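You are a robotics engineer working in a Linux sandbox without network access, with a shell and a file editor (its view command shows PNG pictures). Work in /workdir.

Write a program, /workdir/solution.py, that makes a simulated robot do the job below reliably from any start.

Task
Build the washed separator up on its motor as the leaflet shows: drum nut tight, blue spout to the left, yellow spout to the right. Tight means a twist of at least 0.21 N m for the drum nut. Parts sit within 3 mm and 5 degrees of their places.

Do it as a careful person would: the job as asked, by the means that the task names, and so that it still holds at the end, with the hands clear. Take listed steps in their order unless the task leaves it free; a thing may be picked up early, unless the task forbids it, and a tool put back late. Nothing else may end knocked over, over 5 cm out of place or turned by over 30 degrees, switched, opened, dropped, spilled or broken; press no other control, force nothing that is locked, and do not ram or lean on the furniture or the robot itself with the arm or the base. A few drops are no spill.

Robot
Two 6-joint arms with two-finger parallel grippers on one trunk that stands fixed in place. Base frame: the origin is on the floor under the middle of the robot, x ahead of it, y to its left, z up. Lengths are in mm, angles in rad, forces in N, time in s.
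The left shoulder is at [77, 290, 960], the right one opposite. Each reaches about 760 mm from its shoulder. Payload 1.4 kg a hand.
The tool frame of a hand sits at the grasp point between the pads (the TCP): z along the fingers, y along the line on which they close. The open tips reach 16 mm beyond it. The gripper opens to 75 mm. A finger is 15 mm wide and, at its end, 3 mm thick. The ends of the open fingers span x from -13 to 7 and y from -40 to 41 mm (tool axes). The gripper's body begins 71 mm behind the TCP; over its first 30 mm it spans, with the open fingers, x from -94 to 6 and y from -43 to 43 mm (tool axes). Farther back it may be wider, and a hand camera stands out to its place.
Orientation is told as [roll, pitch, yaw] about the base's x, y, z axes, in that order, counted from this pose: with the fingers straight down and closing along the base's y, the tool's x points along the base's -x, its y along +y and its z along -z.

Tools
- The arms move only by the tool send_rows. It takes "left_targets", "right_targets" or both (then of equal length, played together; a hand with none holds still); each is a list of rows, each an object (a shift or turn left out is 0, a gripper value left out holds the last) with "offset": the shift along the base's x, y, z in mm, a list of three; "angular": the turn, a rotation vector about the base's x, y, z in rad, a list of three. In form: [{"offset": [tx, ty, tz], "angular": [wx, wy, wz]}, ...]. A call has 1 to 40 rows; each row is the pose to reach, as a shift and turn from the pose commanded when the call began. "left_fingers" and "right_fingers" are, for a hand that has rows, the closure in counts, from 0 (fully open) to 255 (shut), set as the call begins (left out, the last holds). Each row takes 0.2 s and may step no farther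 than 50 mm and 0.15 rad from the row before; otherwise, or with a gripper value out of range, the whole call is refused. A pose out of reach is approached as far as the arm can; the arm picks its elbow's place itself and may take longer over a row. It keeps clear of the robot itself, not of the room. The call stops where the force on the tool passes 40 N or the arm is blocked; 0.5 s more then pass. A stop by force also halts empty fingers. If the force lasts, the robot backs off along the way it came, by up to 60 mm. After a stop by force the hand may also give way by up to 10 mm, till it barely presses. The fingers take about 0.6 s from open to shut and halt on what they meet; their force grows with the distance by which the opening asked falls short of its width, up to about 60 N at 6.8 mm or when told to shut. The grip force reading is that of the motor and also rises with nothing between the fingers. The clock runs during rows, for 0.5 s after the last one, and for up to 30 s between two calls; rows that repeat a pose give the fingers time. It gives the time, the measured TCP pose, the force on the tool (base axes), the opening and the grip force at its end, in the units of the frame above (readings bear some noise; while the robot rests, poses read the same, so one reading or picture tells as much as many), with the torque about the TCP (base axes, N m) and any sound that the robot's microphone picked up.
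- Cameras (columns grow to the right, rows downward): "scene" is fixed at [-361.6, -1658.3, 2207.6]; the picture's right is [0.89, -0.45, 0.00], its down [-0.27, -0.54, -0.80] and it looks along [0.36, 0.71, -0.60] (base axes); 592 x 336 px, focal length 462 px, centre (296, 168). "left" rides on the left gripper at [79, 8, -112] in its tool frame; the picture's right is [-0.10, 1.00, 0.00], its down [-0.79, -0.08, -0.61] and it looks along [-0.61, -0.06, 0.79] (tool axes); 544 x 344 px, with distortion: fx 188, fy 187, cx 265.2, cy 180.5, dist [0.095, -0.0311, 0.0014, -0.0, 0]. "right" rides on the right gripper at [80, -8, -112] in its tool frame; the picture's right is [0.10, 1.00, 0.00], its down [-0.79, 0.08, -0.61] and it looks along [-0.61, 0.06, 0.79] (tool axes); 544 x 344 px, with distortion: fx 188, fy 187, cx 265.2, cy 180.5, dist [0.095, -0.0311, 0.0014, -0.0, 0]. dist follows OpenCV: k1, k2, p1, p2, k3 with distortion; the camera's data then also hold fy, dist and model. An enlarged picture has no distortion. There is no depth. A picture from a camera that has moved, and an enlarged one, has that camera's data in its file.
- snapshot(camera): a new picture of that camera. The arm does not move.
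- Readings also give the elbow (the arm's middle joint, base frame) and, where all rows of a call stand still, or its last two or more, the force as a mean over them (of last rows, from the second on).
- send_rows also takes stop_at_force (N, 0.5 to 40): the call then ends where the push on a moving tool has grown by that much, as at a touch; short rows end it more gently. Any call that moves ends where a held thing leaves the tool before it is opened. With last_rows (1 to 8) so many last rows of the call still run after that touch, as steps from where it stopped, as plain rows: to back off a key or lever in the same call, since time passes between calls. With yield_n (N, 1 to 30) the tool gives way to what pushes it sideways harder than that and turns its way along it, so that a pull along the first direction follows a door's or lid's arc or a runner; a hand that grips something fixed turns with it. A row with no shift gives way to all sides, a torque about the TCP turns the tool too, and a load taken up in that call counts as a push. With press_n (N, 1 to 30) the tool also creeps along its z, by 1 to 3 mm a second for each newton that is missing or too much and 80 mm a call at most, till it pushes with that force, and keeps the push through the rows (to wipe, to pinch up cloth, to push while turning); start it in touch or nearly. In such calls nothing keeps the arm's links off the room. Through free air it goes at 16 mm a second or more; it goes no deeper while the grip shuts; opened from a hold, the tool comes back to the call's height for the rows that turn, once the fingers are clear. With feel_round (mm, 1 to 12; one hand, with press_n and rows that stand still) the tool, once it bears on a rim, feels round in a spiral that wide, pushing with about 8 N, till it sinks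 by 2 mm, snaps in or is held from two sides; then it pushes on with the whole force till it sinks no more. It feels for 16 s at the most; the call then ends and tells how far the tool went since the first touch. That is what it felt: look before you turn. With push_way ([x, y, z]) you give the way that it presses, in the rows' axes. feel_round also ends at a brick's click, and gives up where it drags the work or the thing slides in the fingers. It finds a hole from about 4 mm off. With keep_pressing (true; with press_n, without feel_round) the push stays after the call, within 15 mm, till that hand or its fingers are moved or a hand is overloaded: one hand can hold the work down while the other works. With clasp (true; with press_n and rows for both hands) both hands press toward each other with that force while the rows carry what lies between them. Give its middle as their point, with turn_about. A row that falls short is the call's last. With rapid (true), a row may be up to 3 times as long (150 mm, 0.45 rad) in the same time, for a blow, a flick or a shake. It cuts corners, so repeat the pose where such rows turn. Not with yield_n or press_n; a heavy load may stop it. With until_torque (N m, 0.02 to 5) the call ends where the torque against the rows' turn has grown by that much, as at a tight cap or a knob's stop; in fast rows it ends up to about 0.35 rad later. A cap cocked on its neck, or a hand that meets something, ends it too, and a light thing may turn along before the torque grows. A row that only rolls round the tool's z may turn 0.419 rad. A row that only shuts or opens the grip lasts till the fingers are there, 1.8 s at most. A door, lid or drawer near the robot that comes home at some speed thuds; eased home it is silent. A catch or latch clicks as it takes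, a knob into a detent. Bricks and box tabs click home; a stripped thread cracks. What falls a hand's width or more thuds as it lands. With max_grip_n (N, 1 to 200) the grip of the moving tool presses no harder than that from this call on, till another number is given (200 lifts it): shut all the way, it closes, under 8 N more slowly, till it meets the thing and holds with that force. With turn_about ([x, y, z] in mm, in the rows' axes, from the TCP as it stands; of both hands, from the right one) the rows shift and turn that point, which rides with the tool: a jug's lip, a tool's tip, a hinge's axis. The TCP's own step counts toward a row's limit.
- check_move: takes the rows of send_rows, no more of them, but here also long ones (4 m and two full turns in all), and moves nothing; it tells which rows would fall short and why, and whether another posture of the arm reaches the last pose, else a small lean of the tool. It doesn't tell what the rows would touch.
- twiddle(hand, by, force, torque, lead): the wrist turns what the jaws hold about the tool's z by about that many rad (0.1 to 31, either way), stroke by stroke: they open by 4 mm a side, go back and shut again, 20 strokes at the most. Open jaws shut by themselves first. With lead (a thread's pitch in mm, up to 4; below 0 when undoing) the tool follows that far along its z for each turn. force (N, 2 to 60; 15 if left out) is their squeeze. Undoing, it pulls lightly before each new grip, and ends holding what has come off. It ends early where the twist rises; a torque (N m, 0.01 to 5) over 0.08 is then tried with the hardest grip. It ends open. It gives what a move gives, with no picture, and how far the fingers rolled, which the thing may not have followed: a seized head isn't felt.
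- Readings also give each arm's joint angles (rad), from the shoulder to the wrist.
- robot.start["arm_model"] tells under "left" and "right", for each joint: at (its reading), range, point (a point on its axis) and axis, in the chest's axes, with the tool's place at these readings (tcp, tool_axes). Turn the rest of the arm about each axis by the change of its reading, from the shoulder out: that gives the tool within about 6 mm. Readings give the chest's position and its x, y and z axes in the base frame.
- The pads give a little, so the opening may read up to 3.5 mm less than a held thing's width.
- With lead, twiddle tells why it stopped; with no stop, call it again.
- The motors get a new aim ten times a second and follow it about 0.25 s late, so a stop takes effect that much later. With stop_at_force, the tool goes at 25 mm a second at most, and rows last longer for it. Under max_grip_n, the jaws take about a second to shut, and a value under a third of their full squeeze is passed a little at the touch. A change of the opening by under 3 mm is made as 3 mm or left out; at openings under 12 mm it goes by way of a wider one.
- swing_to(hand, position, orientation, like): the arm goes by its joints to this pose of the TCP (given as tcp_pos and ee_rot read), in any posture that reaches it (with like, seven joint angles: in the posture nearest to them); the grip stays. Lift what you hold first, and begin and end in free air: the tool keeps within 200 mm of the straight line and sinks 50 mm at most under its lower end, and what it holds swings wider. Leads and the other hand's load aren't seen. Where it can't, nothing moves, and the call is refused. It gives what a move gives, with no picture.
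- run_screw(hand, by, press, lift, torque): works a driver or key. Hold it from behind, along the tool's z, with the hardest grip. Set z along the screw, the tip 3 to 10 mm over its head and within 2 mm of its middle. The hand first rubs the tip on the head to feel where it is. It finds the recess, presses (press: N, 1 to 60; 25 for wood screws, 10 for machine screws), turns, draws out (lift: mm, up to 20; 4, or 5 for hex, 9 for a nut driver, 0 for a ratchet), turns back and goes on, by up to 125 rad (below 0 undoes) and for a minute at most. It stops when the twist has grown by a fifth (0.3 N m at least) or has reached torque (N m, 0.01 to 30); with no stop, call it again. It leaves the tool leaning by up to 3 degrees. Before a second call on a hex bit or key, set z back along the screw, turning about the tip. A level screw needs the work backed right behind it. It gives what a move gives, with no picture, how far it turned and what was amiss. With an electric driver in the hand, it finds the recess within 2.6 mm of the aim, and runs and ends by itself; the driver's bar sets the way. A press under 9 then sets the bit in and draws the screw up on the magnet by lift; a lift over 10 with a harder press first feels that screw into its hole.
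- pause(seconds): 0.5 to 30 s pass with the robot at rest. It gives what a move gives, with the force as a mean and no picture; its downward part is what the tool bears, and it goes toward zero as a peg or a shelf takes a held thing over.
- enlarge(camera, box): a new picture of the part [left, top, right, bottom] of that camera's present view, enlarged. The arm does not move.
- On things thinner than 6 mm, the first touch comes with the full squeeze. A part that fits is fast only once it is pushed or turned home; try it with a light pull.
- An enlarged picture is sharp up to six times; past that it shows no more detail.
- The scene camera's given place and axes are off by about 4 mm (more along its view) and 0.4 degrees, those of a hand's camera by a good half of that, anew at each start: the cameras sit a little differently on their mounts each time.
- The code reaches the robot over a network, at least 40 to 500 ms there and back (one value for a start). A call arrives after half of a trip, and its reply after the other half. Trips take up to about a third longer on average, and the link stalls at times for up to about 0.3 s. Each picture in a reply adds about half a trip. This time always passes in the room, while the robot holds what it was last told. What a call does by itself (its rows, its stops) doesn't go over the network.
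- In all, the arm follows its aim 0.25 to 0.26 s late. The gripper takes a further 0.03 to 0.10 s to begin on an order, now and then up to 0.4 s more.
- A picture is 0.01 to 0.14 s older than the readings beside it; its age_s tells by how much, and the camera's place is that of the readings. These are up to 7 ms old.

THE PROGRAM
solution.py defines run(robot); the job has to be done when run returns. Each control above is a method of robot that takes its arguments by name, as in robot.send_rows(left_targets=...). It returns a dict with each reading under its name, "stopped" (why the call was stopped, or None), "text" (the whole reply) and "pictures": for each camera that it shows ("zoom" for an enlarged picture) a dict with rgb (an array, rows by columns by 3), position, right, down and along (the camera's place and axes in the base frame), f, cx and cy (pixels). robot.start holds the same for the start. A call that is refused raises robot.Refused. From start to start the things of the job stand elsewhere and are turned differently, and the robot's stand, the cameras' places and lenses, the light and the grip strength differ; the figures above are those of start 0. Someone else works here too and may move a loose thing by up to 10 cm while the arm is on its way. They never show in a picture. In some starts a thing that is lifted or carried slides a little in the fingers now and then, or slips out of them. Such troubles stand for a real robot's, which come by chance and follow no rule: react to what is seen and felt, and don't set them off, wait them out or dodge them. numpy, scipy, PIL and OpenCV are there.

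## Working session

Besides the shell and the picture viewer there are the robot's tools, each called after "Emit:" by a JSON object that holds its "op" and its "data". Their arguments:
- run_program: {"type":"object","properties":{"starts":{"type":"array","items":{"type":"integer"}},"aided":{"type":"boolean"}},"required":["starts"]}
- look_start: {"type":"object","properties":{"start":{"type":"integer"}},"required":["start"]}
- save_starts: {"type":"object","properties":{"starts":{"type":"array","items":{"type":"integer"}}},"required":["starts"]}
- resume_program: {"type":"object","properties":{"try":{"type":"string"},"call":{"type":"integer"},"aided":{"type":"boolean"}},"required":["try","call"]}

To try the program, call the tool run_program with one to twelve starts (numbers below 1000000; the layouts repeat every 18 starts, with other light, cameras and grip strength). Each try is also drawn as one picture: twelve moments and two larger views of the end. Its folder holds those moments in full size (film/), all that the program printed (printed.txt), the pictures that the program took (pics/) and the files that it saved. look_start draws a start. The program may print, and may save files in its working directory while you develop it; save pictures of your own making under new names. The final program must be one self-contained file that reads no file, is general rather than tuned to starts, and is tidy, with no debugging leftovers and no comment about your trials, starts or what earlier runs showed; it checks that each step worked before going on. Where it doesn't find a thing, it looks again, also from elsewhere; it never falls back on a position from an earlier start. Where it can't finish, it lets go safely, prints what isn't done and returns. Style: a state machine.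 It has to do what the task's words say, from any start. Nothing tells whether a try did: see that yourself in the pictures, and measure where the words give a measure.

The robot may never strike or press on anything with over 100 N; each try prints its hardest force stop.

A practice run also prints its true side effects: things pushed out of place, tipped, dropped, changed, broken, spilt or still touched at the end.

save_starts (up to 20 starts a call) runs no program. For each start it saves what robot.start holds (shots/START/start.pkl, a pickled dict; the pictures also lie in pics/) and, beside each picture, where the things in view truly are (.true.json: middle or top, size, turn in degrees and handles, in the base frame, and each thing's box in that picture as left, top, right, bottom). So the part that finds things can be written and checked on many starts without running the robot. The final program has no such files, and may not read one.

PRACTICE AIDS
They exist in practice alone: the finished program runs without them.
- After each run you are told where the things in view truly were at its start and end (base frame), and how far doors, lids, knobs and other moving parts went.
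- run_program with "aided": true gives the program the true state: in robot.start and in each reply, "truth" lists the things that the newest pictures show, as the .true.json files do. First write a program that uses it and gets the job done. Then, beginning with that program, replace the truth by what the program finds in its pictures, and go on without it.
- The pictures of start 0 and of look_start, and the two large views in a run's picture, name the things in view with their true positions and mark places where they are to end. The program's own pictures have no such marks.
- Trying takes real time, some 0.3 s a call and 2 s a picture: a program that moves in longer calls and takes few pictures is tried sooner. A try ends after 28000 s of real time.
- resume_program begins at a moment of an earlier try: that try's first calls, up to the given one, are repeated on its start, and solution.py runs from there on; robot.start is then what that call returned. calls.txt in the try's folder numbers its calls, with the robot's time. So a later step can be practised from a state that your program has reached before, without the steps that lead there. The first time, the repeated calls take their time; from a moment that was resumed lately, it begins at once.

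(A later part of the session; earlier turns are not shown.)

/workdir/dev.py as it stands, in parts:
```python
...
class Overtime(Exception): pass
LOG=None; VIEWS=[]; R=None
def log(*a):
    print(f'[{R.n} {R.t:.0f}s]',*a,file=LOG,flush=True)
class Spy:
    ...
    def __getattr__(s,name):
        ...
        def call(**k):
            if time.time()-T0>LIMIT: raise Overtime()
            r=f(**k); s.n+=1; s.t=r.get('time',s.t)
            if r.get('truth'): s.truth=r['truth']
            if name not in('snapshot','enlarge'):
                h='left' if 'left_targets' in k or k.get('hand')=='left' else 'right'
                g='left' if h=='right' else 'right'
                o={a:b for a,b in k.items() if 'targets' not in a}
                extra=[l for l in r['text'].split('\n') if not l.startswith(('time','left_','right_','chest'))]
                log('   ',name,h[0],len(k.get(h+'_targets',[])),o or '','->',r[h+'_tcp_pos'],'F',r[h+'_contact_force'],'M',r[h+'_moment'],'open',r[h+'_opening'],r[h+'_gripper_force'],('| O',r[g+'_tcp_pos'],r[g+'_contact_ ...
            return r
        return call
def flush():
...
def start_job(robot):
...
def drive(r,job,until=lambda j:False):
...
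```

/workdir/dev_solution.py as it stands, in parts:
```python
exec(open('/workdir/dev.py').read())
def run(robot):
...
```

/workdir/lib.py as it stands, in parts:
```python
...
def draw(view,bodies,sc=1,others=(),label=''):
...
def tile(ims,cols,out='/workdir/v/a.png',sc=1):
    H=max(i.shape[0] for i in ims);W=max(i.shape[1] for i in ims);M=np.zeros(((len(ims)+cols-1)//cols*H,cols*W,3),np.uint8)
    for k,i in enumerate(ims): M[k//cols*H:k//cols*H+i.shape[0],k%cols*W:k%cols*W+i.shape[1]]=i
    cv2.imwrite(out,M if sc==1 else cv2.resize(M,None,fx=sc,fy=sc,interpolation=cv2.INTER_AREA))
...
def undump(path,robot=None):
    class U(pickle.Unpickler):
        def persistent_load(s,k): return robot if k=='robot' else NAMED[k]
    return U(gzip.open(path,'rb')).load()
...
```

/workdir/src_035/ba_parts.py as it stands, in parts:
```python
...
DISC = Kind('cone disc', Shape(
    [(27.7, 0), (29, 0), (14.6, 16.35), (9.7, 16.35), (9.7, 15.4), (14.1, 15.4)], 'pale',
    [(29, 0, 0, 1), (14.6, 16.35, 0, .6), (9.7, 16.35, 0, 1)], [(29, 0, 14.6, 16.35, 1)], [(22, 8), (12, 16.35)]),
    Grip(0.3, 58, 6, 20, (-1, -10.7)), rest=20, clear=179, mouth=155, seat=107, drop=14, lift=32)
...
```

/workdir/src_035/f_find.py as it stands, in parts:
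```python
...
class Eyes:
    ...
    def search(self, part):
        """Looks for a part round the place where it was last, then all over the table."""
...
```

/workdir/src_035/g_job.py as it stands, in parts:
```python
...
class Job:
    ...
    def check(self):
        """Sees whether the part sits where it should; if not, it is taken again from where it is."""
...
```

View /workdir/runs/035_start109/film.png

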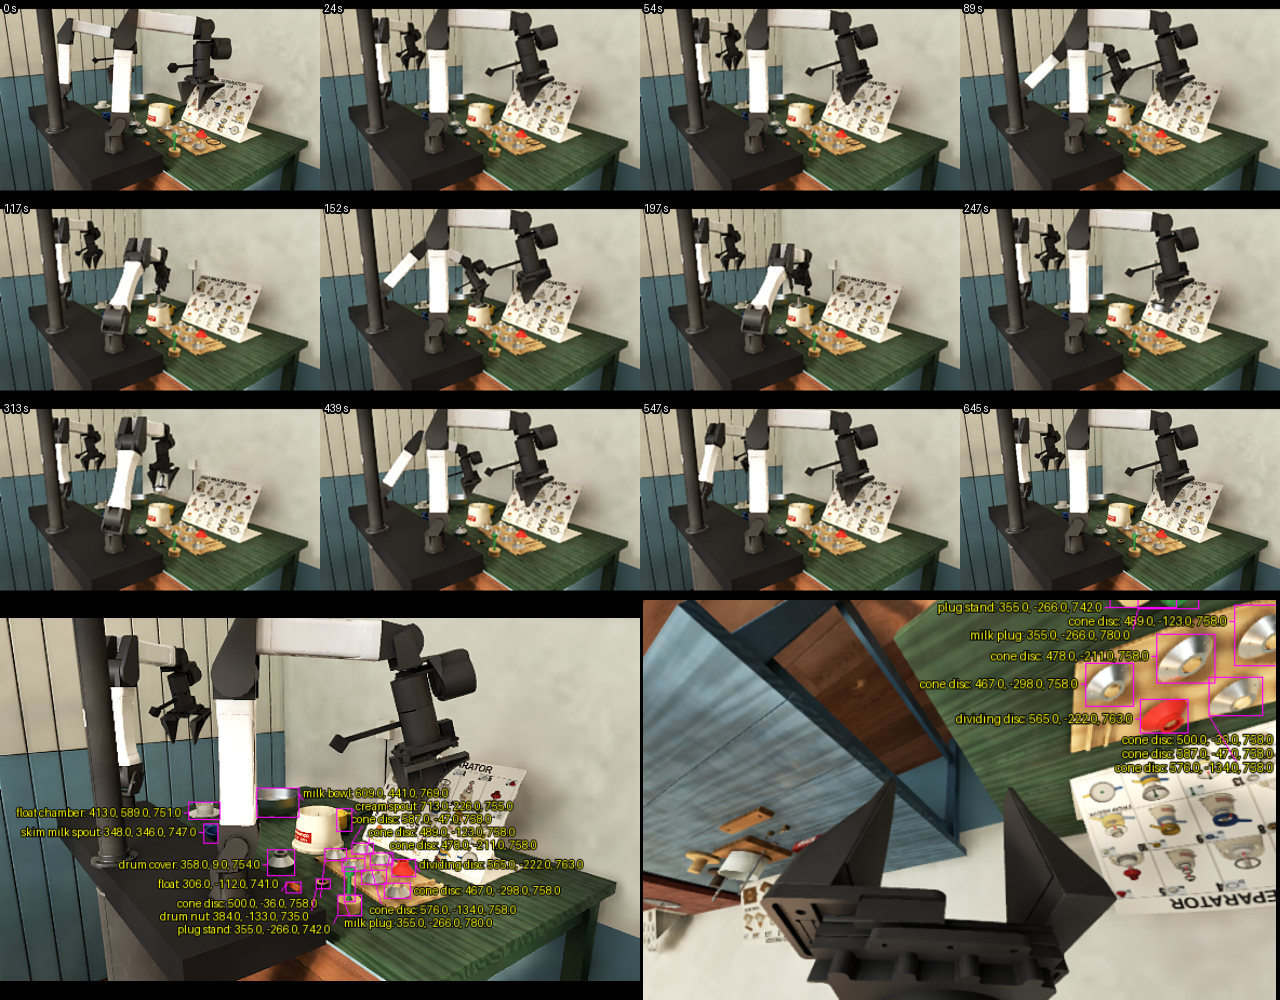

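```bash
cd /workdir; cat mont.py; P=runs/035_start109/pics; python3 mont.py v/a.png 4 0.8 $P/103_zoom.png $P/107_zoom.png $P/109_zoom.png $P/116_zoom.png $P/126_zoom.png $P/130_zoom.png $P/132_zoom.png $P/145_zoom.png $P/149_zoom.png $P/151_zoom.png $P/162_zoom.png $P/166_zoom.png $P/170_zoom.png $P/172_zoom.png $P/181_zoom.png $P/185_zoom.png $P/187_zoom.png $P/190_zoom.png $P/193_zoom.png $P/196_zoom.png;  sed -n 150,175p runs/035_start109/calls.txt | tr '\n' ';'; cat $P/181_zoom.json | cut -c1-600
```

```text
import sys,cv2,numpy as np
# mont.py out cols scale files...
out,cols,sc=sys.argv[1],int(sys.argv[2]),float(sys.argv[3])
ims=[]
for f in sys.argv[4:]:
    im=cv2.imread(f)
    if im is None: print('missing',f); continue
    if sc!=1: im=cv2.resize(im,None,fx=sc,fy=sc,interpolation=cv2.INTER_AREA if sc<1 else cv2.INTER_CUBIC)
    cv2.putText(im,f.split('/')[-1][:-4][-30:],(3,13),0,0.45,(0,255,255),1)
    ims.append(im)
H=max(i.shape[0] for i in ims);W=max(i.shape[1] for i in ims)
rows=(len(ims)+cols-1)//cols
M=np.zeros((rows*H,cols*W,3),np.uint8)
for k,i in enumerate(ims): M[k//cols*H:k//cols*H+i.shape[0],k%cols*W:k%cols*W+i.shape[1]]=i
cv2.imwrite(out,M)
150 204.2 s send_rows;151 209.7 s send_rows;152 210.4 s send_rows;153 213.2 s send_rows;154 213.2 s enlarge;155 218.2 s send_rows;156 221.8 s send_rows;157 221.8 s enlarge;158 223.7 s send_rows;159 223.8 s enlarge;160 227.4 s send_rows;161 232.2 s send_rows;162 232.2 s enlarge;163 234.2 s send_rows;164 234.2 s enlarge;165 239.0 s send_rows;166 242.7 s send_rows;167 242.8 s enlarge;168 246.7 s send_rows;169 251.5 s send_rows;170 251.5 s enlarge;171 251.7 s enlarge;172 256.6 s send_rows;173 260.2 s send_rows;174 260.2 s enlarge;175 262.2 s send_rows;{"position": [493.6, -42.4, 930.8], "right": [-0.9561, 0.2919, -0.026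], "down": [0.0028, 0.0976, 0.9952], "along": [0.2931, 0.9515, -0.0942], "f": 558.2, "cx": 286.4, "cy": 498.3, "age_s": 0.04}
```

View /workdir/v/a.png

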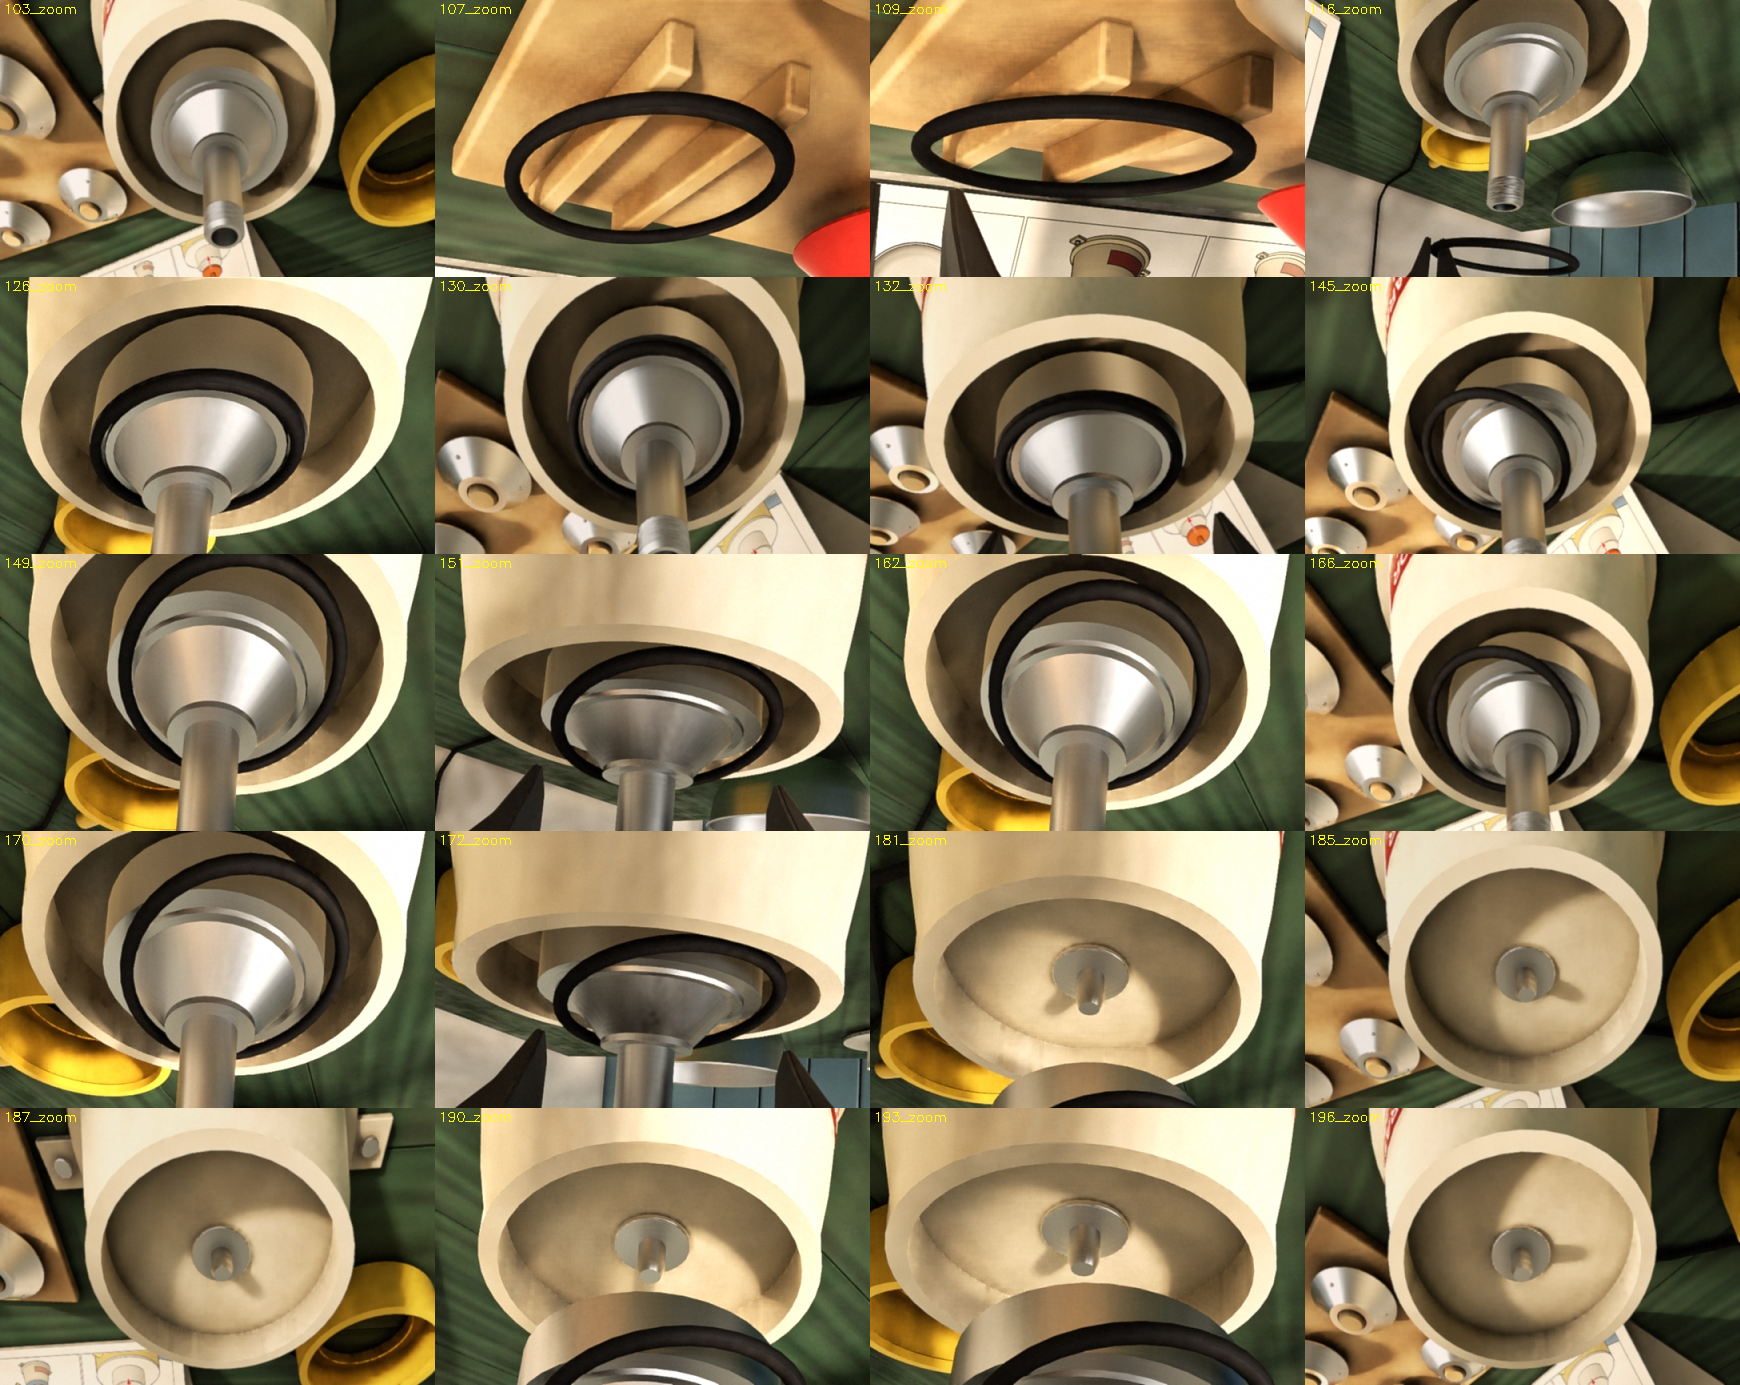

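```bash
cd /workdir; cat dev_solution.py; grep -c "plan squeeze" runs/034_*/log.txt | tr '\n' ' '; grep -h "   ring " runs/034_*/log.txt | cut -c1-80 | head -40
python3 - <<'E'
s=open('/workdir/dev.py').read()
s=s.replace("            return r\n        return call","            if WATCH and name=='send_rows' and s.truth: log('      T',[(t['centre'],t['foot_top_z'],t['tilt']) for t in s.truth if t['name'] in WATCH])\n            return r\n        return call").replace("LOG=None;","WATCH=[]; LOG=None;")
open('/workdir/dev.py','w').write(s)
E
cat > solution.py <<'E'
exec(open('/workdir/dev.py').read())
WATCH+=['rubber ring','drum base']
def run(robot):
    r,job=start_job(robot)
    drive(r,job,lambda j: j.part.kind is DISC or j.part.nudges>=2 and j.state=='centre_ring')
E
```

```text
exec(open('/workdir/dev.py').read())
def run(robot):
    r,job=start_job(robot); drive(r,job)
runs/034_start36/log.txt:1 runs/034_start37/log.txt:1 runs/034_start38/log.txt:1 runs/034_start39/log.txt:0 runs/034_start40/log.txt:1 runs/034_start44/log.txt:2 runs/034_start46/log.txt:0 runs/034_start47/log.txt:0 runs/034_start48/log.txt:1 runs/034_start51/log.txt:1 runs/034_start52/log.txt:1 runs/034_start53/log.txt:1 [102 131s]    ring [0.15 1.63 1.38] 1.0 0.86 0.79
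[105 140s]    ring [-0.02  1.6   1.61] 1.1 0.96 0.79
[107 142s]    ring [0.04 1.64 1.63] 1.1 0.85 0.78
[116 154s]    ring [-1.01  0.51  1.24] 1.0 0.94 0.82
[114 163s]    ring [-1.67 -0.47  1.49] 1.1 0.92 0.76
[117 173s]    ring [-0.68  2.33  1.88] 0.8 0.73 0.9
[119 176s]    ring [-1.21 -1.86  0.58] 1.4 0.73 0.9
[130 191s]    ring [-0.41  1.3   0.56] 1.3 0.8 0.79
[132 178s]    ring [-1.16 -2.7   1.23] 1.4 0.89 0.82
[135 187s]    ring [-1.2  -3.36  1.06] 1.4 0.91 0.94
[137 190s]    ring [-1.03 -3.33  1.39] 1.6 0.94 0.78
[147 202s]    ring [-0.43  0.53  0.46] 1.5 0.8 0.75
[123 162s]    ring [-0.26  0.85  1.4 ] 1.0 0.85 0.78
[129 201s]    ring [1.64 0.87 1.54] 1.2 0.99 0.88
[132 207s]    ring [1.67 0.82 1.42] 1.0 0.8 0.87
[134 211s]    ring [1.66 0.8  1.5 ] 1.1 0.72 0.82
[141 223s]    ring [-0.05 -0.03  0.84] 0.2 0.85 0.85
[127 178s]    ring [-1.07 -2.65  1.38] 1.3 0.89 0.85
[130 188s]    ring [-1.2  -2.99  1.22] 1.1 0.86 0.91
[132 191s]    ring [-1.19 -2.97  1.4 ] 1.3 0.89 0.88
[140 203s]    ring [-0.43 -1.71  1.11] 1.0 0.85 0.91
[142 205s]    ring [-0.32 -1.74  1.07] 1.1 0.8 0.86
[144 208s]    ring [-0.3  -1.71  1.4 ] 1.3 0.78 0.79
[153 221s]    ring [-1.33  0.15  1.27] 1.4 0.82 0.83
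[120 150s]    ring [0.07 0.31 0.57] 0.2 0.94 0.76
[112 139s]    ring [0.17 0.72 0.8 ] 0.1 0.89 0.78
[129 169s]    ring [0.38 1.63 1.38] 1.0 0.99 0.74
[132 178s]    ring [0.11 1.4  1.56] 0.8 0.94 0.88
[134 181s]    ring [-2.52  1.23  2.38] 1.4 0.92 0.79
[141 191s]    ring [0.04 0.58 1.05] 0.1 1.0 0.87
[125 156s]    ring [0.72 1.58 1.51] 1.3 0.96 0.81
[128 165s]    ring [1.15 1.5  1.16] 1.2 0.92 0.76
[130 167s]    ring [1.16 1.47 1.42] 1.3 0.86 0.76
[139 179s]    ring [-0.13 -0.16  0.88] 0.3 0.89 0.76
[130 192s]    ring [ 1.75 -0.49  1.39] 1.4 0.97 0.82
[133 203s]    ring [1.52 0.31 0.73] 1.7 0.7 0.9
[135 206s]    ring [ 1.61 -1.28  1.16] 0.9 0.95 0.8
[143 218s]    ring [0.26 1.4  0.72] 1.1 0.73 0.78
[112 128s]    ring [-0.17 -1.68  1.34] 1.1 0.88 0.74
[115 137s]    ring [-0.05 -2.22  1.11] 1.4 0.97 0.85
```

Emit:
{"op": "run_program", "data": {"starts": [109], "aided": true}}

```text
start 109: the program ran to its end; ended at 175 s after 137 calls; force stops 0; side effects: none; picture: runs/036_start109/film.png
truly, at the start (base frame, mm): drum base middle [398.0, 138.0, 771.0], turned 57.0 degrees; rubber ring middle [555.0, -309.0, 752.0], turned -97.0 degrees; cone disc middle [500.0, -36.0, 758.0], turned -97.0 degrees; cone disc middle [489.0, -123.0, 758.0], turned -97.0 degrees; cone disc middle [478.0, -211.0, 758.0], turned -97.0 degrees; cone disc middle [467.0, -298.0, 758.0], turned -97.0 degrees; cone disc middle [587.0, -47.0, 758.0], turned -97.0 degrees; cone disc middle [576.0, -134.0, 758.0], turned -97.0 degrees; dividing disc middle [565.0, -222.0, 763.0], turned -97.0 degrees; drum cover middle [358.0, 9.0, 754.0], turned -84.0 degrees; skim milk spout middle [348.0, 346.0, 747.0], turned 90.0 degrees; cream spout middle [713.0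, 226.0, 755.0], turned 20.0 degrees; float chamber middle [413.0, 589.0, 751.0], turned -86.0 degrees; float middle [306.0, -112.0, 741.0], turned -142.0 degrees; milk bowl middle [609.0, 441.0, 769.0], turned 14.0 degrees; milk plug middle [355.0, -266.0, 780.0], turned -112.0 degrees
truly, at the end (base frame, mm): drum base middle [545.0, 100.0, 858.0], turned 56.0 degrees; rubber ring middle [535.0, 95.0, 839.0], turned -73.0 degrees; cone disc middle [500.0, -36.0, 758.0], turned -97.0 degrees; cone disc middle [489.0, -123.0, 758.0], turned -97.0 degrees; cone disc middle [478.0, -211.0, 758.0], turned -97.0 degrees; cone disc middle [467.0, -298.0, 758.0], turned -97.0 degrees; cone disc middle [587.0, -47.0, 758.0], turned -97.0 degrees; cone disc middle [576.0, -134.0, 758.0], turned -97.0 degrees; dividing disc middle [565.0, -222.0, 763.0], turned -97.0 degrees; drum cover middle [358.0, 9.0, 754.0], turned -84.0 degrees; skim milk spout middle [348.0, 346.0, 747.0], turned 90.0 degrees; cream spout middle [713.0, 226.0, 755.0], turned 20.0 degrees; float chamber middle [413.0, 589.0, 751.0], turned -86.0 degrees; float middle [306.0, -112.0, 741.0], turned -142.0 degrees; milk bowl middle [609.0, 441.0, 769.0], turned 14.0 degrees; milk plug middle [355.0, -266.0, 780.0], turned -112.0 degrees
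ended in centre_ring rubber ring 137 calls
```

```bash
cd /workdir; n=$(grep -n "== insert rubber" runs/036_start109/log.txt | head -1 | cut -d: -f1); tail -n +$n runs/036_start109/log.txt | sed 's/ [a-z]* joints allow.*//; s/ M \[[^]]*\]//' | cut -c1-210 | head -75
```

```text
[99 118s] == insert rubber ring believed [546.  100.7 922.8] true [546.0, 99.0, 926.0] z[923.0, 929.0] tilt 1 yaw -70.0
[100 119s]     send_rows r 3  -> [560.6, 69.3, 925.4] F [0.8, -0.1, 0.3] open 4.3 13.7  
[100 119s]       T [([545.0, 99.0, 858.0], [817.0, 900.0], 0), ([547.0, 98.0, 914.0], [912.0, 916.0], 0)]
[100 119s]    hover [ 1.29 -0.52  1.99]
[101 121s]     send_rows r 6  -> [560.1, 70.1, 875.9] F [0.5, 0.9, 0.2] open 4.3 13.5  
[101 121s]       T [([545.0, 99.0, 858.0], [817.0, 900.0], 0), ([546.0, 98.0, 865.0], [863.0, 867.0], 0)]
[102 122s]     send_rows r 2  -> [559.1, 69.2, 871.7] F [1.1, 0.5, 0.2] open 4.3 13.4  
[102 122s]       T [([545.0, 99.0, 858.0], [817.0, 900.0], 0), ([545.0, 97.0, 860.0], [858.0, 863.0], 0)]
[103 123s]     send_rows r 2  -> [560.1, 70.5, 875.2] F [1.2, 1.1, 0.1] open 4.3 13.7  
[103 123s]       T [([545.0, 99.0, 858.0], [817.0, 900.0], 0), ([546.0, 99.0, 864.0], [861.0, 866.0], 0)]
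[104 124s]     send_rows r 2  -> [558.2, 69.4, 872.1] F [-1.1, -1.0, 0.9] open 4.3 13.5  
[104 124s]       T [([545.0, 99.0, 858.0], [817.0, 900.0], 0), ([545.0, 97.0, 861.0], [858.0, 863.0], 1)]
[105 125s]     send_rows r 2  -> [559.2, 70.6, 875.2] F [-1.4, -0.2, -1.1] open 4.3 13.6  
[105 125s]       T [([545.0, 99.0, 858.0], [817.0, 900.0], 0), ([546.0, 98.0, 864.0], [861.0, 866.0], 0)]
[105 125s]    at mouth [0.18 0.21 0.83]
[106 126s]     send_rows r 5  -> [557.7, 70.3, 858.5] F [-0.1, -0.1, 1.5] open 4.3 13.5  
[106 126s]       T [([545.0, 99.0, 858.0], [817.0, 900.0], 0), ([544.0, 98.0, 847.0], [845.0, 850.0], 1)]
[106 126s]    inserted 12.0 [-1.22 -0.28 -1.85]
[106 126s] == seat rubber ring believed [544.4  99.7 843.6] true [544.0, 98.0, 847.0] z[845.0, 850.0] tilt 1 yaw -70.0
[107 128s]     send_rows r 3  -> [557.5, 70.9, 854.8] F [0.0, -0.3, -0.2] open 4.3 13.5  
[107 128s]       T [([545.0, 99.0, 858.0], [817.0, 900.0], 0), ([544.0, 99.0, 844.0], [841.0, 847.0], 1)]
[107 128s]    inserted 10 [-1.39  0.29 -3.55]
[107 128s] == release rubber ring believed [544.2 100.2 839.9] true [544.0, 99.0, 844.0] z[841.0, 847.0] tilt 1 yaw -70.0
[108 128s]     send_rows r 1 {'right_fingers': 207} -> [560.1, 70.0, 855.9] F [-0.2, 0.5, 0.1] open 14.4 0.1  
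[108 128s]       T [([545.0, 100.0, 858.0], [817.0, 900.0], 0), ([544.0, 99.0, 838.0], [835.0, 841.0], 1)]
[109 131s]     send_rows r 8  -> [559.5, 70.0, 919.8] F [0.5, 0.4, -0.5] open 14.4 0.0  
[109 131s]       T [([545.0, 100.0, 858.0], [817.0, 900.0], 0), ([544.0, 99.0, 838.0], [835.0, 841.0], 1)]
[109 131s] == check_ring rubber ring believed [545.6  99.9 833.6] true [544.0, 99.0, 838.0] z[835.0, 841.0] tilt 1 yaw -71.0
[110 131s]   fit STACK sup 0.76 col 0.84 n 579 at [545.1 100.3 729.2] d [0.5 0.8 0.3] tilt [-0.  0.] sd [0.18 0.22 0.09]
[110 131s]   fit RING_OUTLINE sup 0.95 col 0.85 n 157 at [543.5  99.2 835.8] d [-1.6 -1.2  0.6] tilt [-0.8 -0.9] sd [0.11 0.16 0.12]
[110 131s]    ring [-1.56 -1.16  1.65] 1.2 0.95 0.76
[110 131s] == centre_ring rubber ring believed [543.5  99.2 835.8] true [544.0, 99.0, 838.0] z[835.0, 841.0] tilt 1 yaw -71.0
[110 131s] plan squeeze left 37 24 -144
[111 136s]     send_rows r 21  -> [312.5, -470.2, 1030.4] F [0.2, -0.3, 0.8] open 14.4 0.1  
[111 136s]       T [([545.0, 100.0, 858.0], [817.0, 900.0], 0), ([544.0, 99.0, 838.0], [835.0, 841.0], 1)]
[112 139s]     send_rows l 16 {'left_fingers': 0} -> [548.4, 102.9, 939.5] F [-1.1, 0.4, -1.1] open 74.9 0.1  
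[112 139s]       T [([545.0, 100.0, 858.0], [817.0, 900.0], 0), ([544.0, 99.0, 838.0], [835.0, 841.0], 1)]
[113 139s]   fit STACK sup 0.92 col 0.76 n 550 at [545.7 100.  728.5] d [ 1.1  0.4 -0.4] tilt [ 0. -0.] sd [0.15 0.17 0.1 ]
[113 139s]   fit RING_OUTLINE sup 0.72 col 0.75 n 132 at [544.5 101.6 835.3] d [-1.2  1.7  0.8] tilt [-0.3  0.9] sd [0.2  0.29 0.51]
[113 139s]    ring [-1.24  1.66  1.76] 1.0 0.72 0.92
[114 142s]     send_rows l 8  -> [550.7, 106.1, 876.0] F [0.4, 1.1, -0.1] open 74.9 0.1  
[114 142s]       T [([545.0, 100.0, 858.0], [817.0, 900.0], 0), ([544.0, 99.0, 838.0], [835.0, 841.0], 1)]
[115 142s]   fit STACK sup 0.90 col 0.75 n 529 at [544.9 100.  728.3] d [ 0.3  0.5 -0.6] tilt [-0.  -0.1] sd [0.17 0.21 0.09]
[115 142s]   fit RING_OUTLINE sup 0.72 col 0.83 n 147 at [543.5 101.6 835.1] d [-1.4  1.8  0.8] tilt [-0.4  1.3] sd [0.18 0.31 0.32]
[115 142s]    ring [-1.37  1.76  1.82] 1.4 0.72 0.9
[116 143s]     send_rows l 4  -> [549.9, 105.4, 860.2] F [-0.3, 0.0, -0.1] open 74.9 0.0  
[116 143s]       T [([545.0, 100.0, 858.0], [817.0, 900.0], 0), ([544.0, 99.0, 838.0], [835.0, 841.0], 1)]
[117 144s]     send_rows l 2  -> [546.4, 106.9, 853.8] F [1.6, -0.7, 1.5] open 74.9 0.1  
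[117 144s]       T [([543.0, 100.0, 859.0], [816.0, 902.0], 2), ([543.0, 98.0, 839.0], [834.0, 843.0], 4)]
[118 145s]     send_rows l 2  -> [544.9, 105.4, 854.4] F [-1.3, 0.6, 1.2] open 74.9 0.1  
[118 145s]       T [([545.0, 100.0, 858.0], [817.0, 900.0], 0), ([542.0, 98.0, 845.0], [833.0, 858.0], 15)]
[119 146s]     send_rows l 2  -> [543.5, 106.9, 852.7] F [-1.5, -0.7, 0.1] open 74.9 0.1  
[119 146s]       T [([545.0, 100.0, 858.0], [817.0, 900.0], 0), ([536.0, 95.0, 856.0], [830.0, 882.0], 37)]
[120 148s]     send_rows l 6  -> [541.6, 104.5, 847.8] F [-1.7, 0.9, 2.9] open 74.9 0.6  
[120 148s]       T [([545.0, 100.0, 859.0], [816.0, 901.0], 1), ([534.0, 93.0, 856.0], [827.0, 884.0], 41)]
[121 153s]     send_rows l 1 {'max_grip_n': 15, 'left_fingers': 255} -> [541.8, 104.0, 847.5] F [0.1, 0.1, 2.0] open 74.2 13.2  
[121 153s]       T [([545.0, 100.0, 859.0], [817.0, 900.0], 0), ([534.0, 93.0, 855.0], [825.0, 884.0], 41)]
[122 154s]     send_rows l 1 {'left_fingers': 0} -> [541.8, 104.0, 847.4] F [0.4, 0.5, 2.3] open 74.2 13.3  
[122 154s]       T [([545.0, 100.0, 859.0], [817.0, 900.0], 0), ([534.0, 93.0, 855.0], [825.0, 884.0], 41)]
[123 157s]     send_rows l 11  -> [542.5, 107.2, 926.0] F [-1.6, 0.7, -0.9] open 74.9 0.1  
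[123 157s]       T [([545.0, 100.0, 858.0], [817.0, 900.0], 0), ([535.0, 94.0, 839.0], [824.0, 854.0], 18)]
[123 157s] == check_ring rubber ring believed [543.5 101.6 835.1] true [535.0, 94.0, 839.0] z[824.0, 854.0] tilt 18 yaw -69.0
[124 157s]   fit STACK sup 0.90 col 0.73 n 548 at [545.2  99.5 728.6] d [ 0.6 -0.  -0.3] tilt [ 0. -0.] sd [0.19 0.22 0.12]
[124 157s]   fit RING_OUTLINE sup 0.72 col 0.08 n 122 at [544.  101.2 834.9] d [-1.3  1.7  0.3] tilt [ 0.2 -0.3] sd [0.3  0.42 0.66]
[124 157s]    ring [-1.29  1.7   1.34] 0.3 0.72 0.9
[124 157s] == centre_ring rubber ring believed [544.  101.2 834.9] true [535.0, 94.0, 839.0] z[824.0, 854.0] tilt 18 yaw -69.0
[124 157s] plan squeeze left 120 32 127
[125 161s]     send_rows l 15 {'left_fingers': 0} -> [539.4, 105.7, 923.7] F [-3.0, 0.6, -1.0] open 74.9 0.0  
[125 161s]       T [([545.0, 100.0, 858.0], [817.0, 900.0], 0), ([535.0, 94.0, 839.0], [824.0, 854.0], 18)]
[126 161s]   fit STACK sup 0.82 col 0.73 n 556 at [544.5  98.8 728.4] d [-0.2 -0.8 -0.4] tilt [0.  0.1] sd [0.27 0.18 0.13]
[126 161s]   fit RING_OUTLINE sup 0.29 col 0.54 n 139 at [543.3  98.2 834.4] d [-1.3 -0.8 -0. ] tilt [-0.5  0.3] sd [0.4  0.2  0.48]
[126 161s]    ring [-1.28 -0.79  0.95] 0.6 0.29 0.82
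[127 163s]     send_rows l 8  -> [539.9, 104.4, 861.7] F [-0.2, -0.3, 0.1] open 74.9 0.0  
[127 163s]       T [([545.0, 100.0, 858.0], [817.0, 900.0], 0), ([535.0, 94.0, 839.0], [824.0, 854.0], 18)]
[128 163s]   fit STACK sup 0.73 col 0.89 n 561 at [544.4  98.8 728.4] d [-0.2 -0.7 -0.4] tilt [ 0.1 -0. ] sd [0.2  0.15 0.07]
```

```bash
cd /workdir; python3 - <<'E'
import glob,re,os
for d in sorted(glob.glob('runs/0[23][0-9]_*')):
    if not os.path.exists(d+'/log.txt'): continue
    L=open(d+'/log.txt').read().split('\n')
    g=lambda pat:[re.search(r'true (.*) yaw',l).group(1) for l in L if re.search(pat,l) and ' true ' in l]
    b=g('== choose drum base'); r0=g('== check(_ring)? rubber'); r=g('== choose rubber'); c=g('== choose drum cover'); n=g('== choose drum nut')
    if r and b and c: print(d[5:],b[-1][:14],'| first',r0[0],'| last',r[-1],'| cover',c[-1],'| nut',n[-1:] )
E
```

```text
030_start0 [545.0, 100.0, | first [544.0, 100.0, 837.0] z[835.0, 839.0] tilt 0 | last [544.0, 100.0, 837.0] z[835.0, 839.0] tilt 0 | cover [546.0, 99.0, 863.0] z[839.0, 887.0] tilt 0 | nut []
030_start1 [545.0, 100.0, | first [545.0, 100.0, 837.0] z[835.0, 839.0] tilt 0 | last [545.0, 100.0, 837.0] z[835.0, 839.0] tilt 0 | cover [545.0, 99.0, 864.0] z[839.0, 889.0] tilt 1 | nut []
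030_start2 [545.0, 99.0,  | first [545.0, 99.0, 837.0] z[835.0, 839.0] tilt 0 | last [545.0, 99.0, 837.0] z[835.0, 839.0] tilt 0 | cover [545.0, 99.0, 863.0] z[839.0, 887.0] tilt 0 | nut []
030_start3 [545.0, 100.0, | first [544.0, 98.0, 838.0] z[835.0, 840.0] tilt 1 | last [544.0, 98.0, 838.0] z[835.0, 840.0] tilt 1 | cover [545.0, 100.0, 863.0] z[839.0, 887.0] tilt 0 | nut []
030_start5 [445.0, 199.0, | first [444.0, 199.0, 837.0] z[835.0, 839.0] tilt 0 | last [444.0, 199.0, 837.0] z[835.0, 839.0] tilt 0 | cover [208.0, 65.0, 754.0] z[730.0, 778.0] tilt 0 | nut []
033_start23 [445.0, 199.0, | first [444.0, 198.0, 838.0] z[835.0, 841.0] tilt 1 | last [444.0, 198.0, 838.0] z[835.0, 841.0] tilt 1 | cover [446.0, 201.0, 863.0] z[839.0, 887.0] tilt 0 | nut []
033_start24 [545.0, 100.0, | first [544.0, 99.0, 837.0] z[835.0, 839.0] tilt 0 | last [544.0, 99.0, 837.0] z[835.0, 839.0] tilt 0 | cover [544.0, 100.0, 863.0] z[839.0, 887.0] tilt 0 | nut []
033_start27 [544.0, -100.0 | first [544.0, -100.0, 838.0] z[835.0, 841.0] tilt 1 | last [544.0, -100.0, 838.0] z[835.0, 841.0] tilt 1 | cover [545.0, -100.0, 863.0] z[839.0, 887.0] tilt 0 | nut []
033_start28 [495.0, 149.0, | first [494.0, 146.0, 838.0] z[835.0, 841.0] tilt 1 | last [494.0, 146.0, 838.0] z[835.0, 841.0] tilt 1 | cover [495.0, 149.0, 864.0] z[840.0, 888.0] tilt 0 | nut []
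033_start29 [545.0, 100.0, | first [542.0, 98.0, 838.0] z[835.0, 841.0] tilt 2 | last [542.0, 98.0, 838.0] z[835.0, 841.0] tilt 2 | cover [545.0, 100.0, 864.0] z[839.0, 889.0] tilt 1 | nut []
033_start31 [545.0, 100.0, | first [544.0, 97.0, 838.0] z[835.0, 841.0] tilt 1 | last [544.0, 97.0, 838.0] z[835.0, 841.0] tilt 1 | cover [544.0, 100.0, 864.0] z[839.0, 889.0] tilt 1 | nut []
033_start32 [545.0, 150.0, | first [544.0, 149.0, 838.0] z[835.0, 841.0] tilt 1 | last [544.0, 149.0, 838.0] z[835.0, 841.0] tilt 1 | cover [545.0, 150.0, 863.0] z[839.0, 887.0] tilt 0 | nut ['[545.0, 150.0, 893.0] z[887.0, 898.0] tilt 0']
033_start43 [545.0, 100.0, | first [542.0, 98.0, 838.0] z[835.0, 841.0] tilt 1 | last [542.0, 98.0, 838.0] z[835.0, 841.0] tilt 1 | cover [545.0, 99.0, 864.0] z[839.0, 888.0] tilt 1 | nut []
034_start36 [545.0, 100.0, | first [545.0, 101.0, 838.0] z[835.0, 841.0] tilt 1 | last [545.0, 100.0, 837.0] z[835.0, 839.0] tilt 0 | cover [545.0, 99.0, 863.0] z[839.0, 887.0] tilt 0 | nut []
034_start37 [546.0, 100.0, | first [543.0, 99.0, 838.0] z[835.0, 841.0] tilt 1 | last [545.0, 100.0, 837.0] z[835.0, 839.0] tilt 0 | cover [545.0, 100.0, 863.0] z[839.0, 887.0] tilt 0 | nut []
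034_start38 [545.0, 99.0,  | first [544.0, 97.0, 838.0] z[835.0, 841.0] tilt 1 | last [545.0, 100.0, 837.0] z[835.0, 839.0] tilt 0 | cover [545.0, 100.0, 863.0] z[839.0, 887.0] tilt 0 | nut []
034_start39 [545.0, 100.0, | first [545.0, 101.0, 838.0] z[835.0, 840.0] tilt 1 | last [545.0, 101.0, 838.0] z[835.0, 840.0] tilt 1 | cover [544.0, 100.0, 863.0] z[839.0, 887.0] tilt 0 | nut []
034_start40 [545.0, -200.0 | first [547.0, -199.0, 838.0] z[835.0, 841.0] tilt 1 | last [545.0, -200.0, 837.0] z[835.0, 839.0] tilt 0 | cover [544.0, -200.0, 863.0] z[839.0, 887.0] tilt 0 | nut []
034_start44 [545.0, 150.0, | first [544.0, 147.0, 838.0] z[835.0, 841.0] tilt 1 | last [545.0, 150.0, 837.0] z[835.0, 839.0] tilt 0 | cover [545.0, 150.0, 863.0] z[839.0, 887.0] tilt 0 | nut ['[545.0, 150.0, 893.0] z[887.0, 898.0] tilt 0']
034_start46 [495.0, 149.0, | first [495.0, 150.0, 837.0] z[835.0, 839.0] tilt 0 | last [495.0, 150.0, 837.0] z[835.0, 839.0] tilt 0 | cover [495.0, 151.0, 863.0] z[839.0, 887.0] tilt 0 | nut []
034_start47 [545.0, 100.0, | first [545.0, 101.0, 837.0] z[835.0, 839.0] tilt 0 | last [545.0, 101.0, 837.0] z[835.0, 839.0] tilt 0 | cover [545.0, 100.0, 863.0] z[839.0, 887.0] tilt 0 | nut []
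034_start48 [544.0, 100.0, | first [545.0, 102.0, 838.0] z[835.0, 840.0] tilt 1 | last [545.0, 101.0, 837.0] z[835.0, 839.0] tilt 0 | cover [545.0, 100.0, 863.0] z[839.0, 887.0] tilt 0 | nut []
034_start51 [545.0, 100.0, | first [546.0, 101.0, 838.0] z[835.0, 841.0] tilt 1 | last [545.0, 100.0, 837.0] z[835.0, 839.0] tilt 0 | cover [545.0, 100.0, 863.0] z[839.0, 887.0] tilt 0 | nut []
034_start52 [545.0, 150.0, | first [547.0, 149.0, 838.0] z[835.0, 841.0] tilt 1 | last [545.0, 150.0, 837.0] z[835.0, 839.0] tilt 0 | cover [545.0, 149.0, 863.0] z[839.0, 887.0] tilt 0 | nut []
034_start53 [495.0, 150.0, | first [495.0, 148.0, 838.0] z[835.0, 841.0] tilt 1 | last [495.0, 150.0, 837.0] z[835.0, 839.0] tilt 0 | cover [495.0, 150.0, 863.0] z[839.0, 887.0] tilt 0 | nut []
```

```bash
cd /workdir; python3 - <<'E'
exec(open('/workdir/lib.py').read())
ims=[]
for n in (110,113,115,124):
    v,f=undump(f'runs/036_start109/v/{n:04d}.pkl')
    ims.append(draw(v,[f[-1][0]],sc=1.6,label=f'{n} {f[-1][0].support:.2f}'))
tile(ims,2)
E
```

```text
(no output)
```

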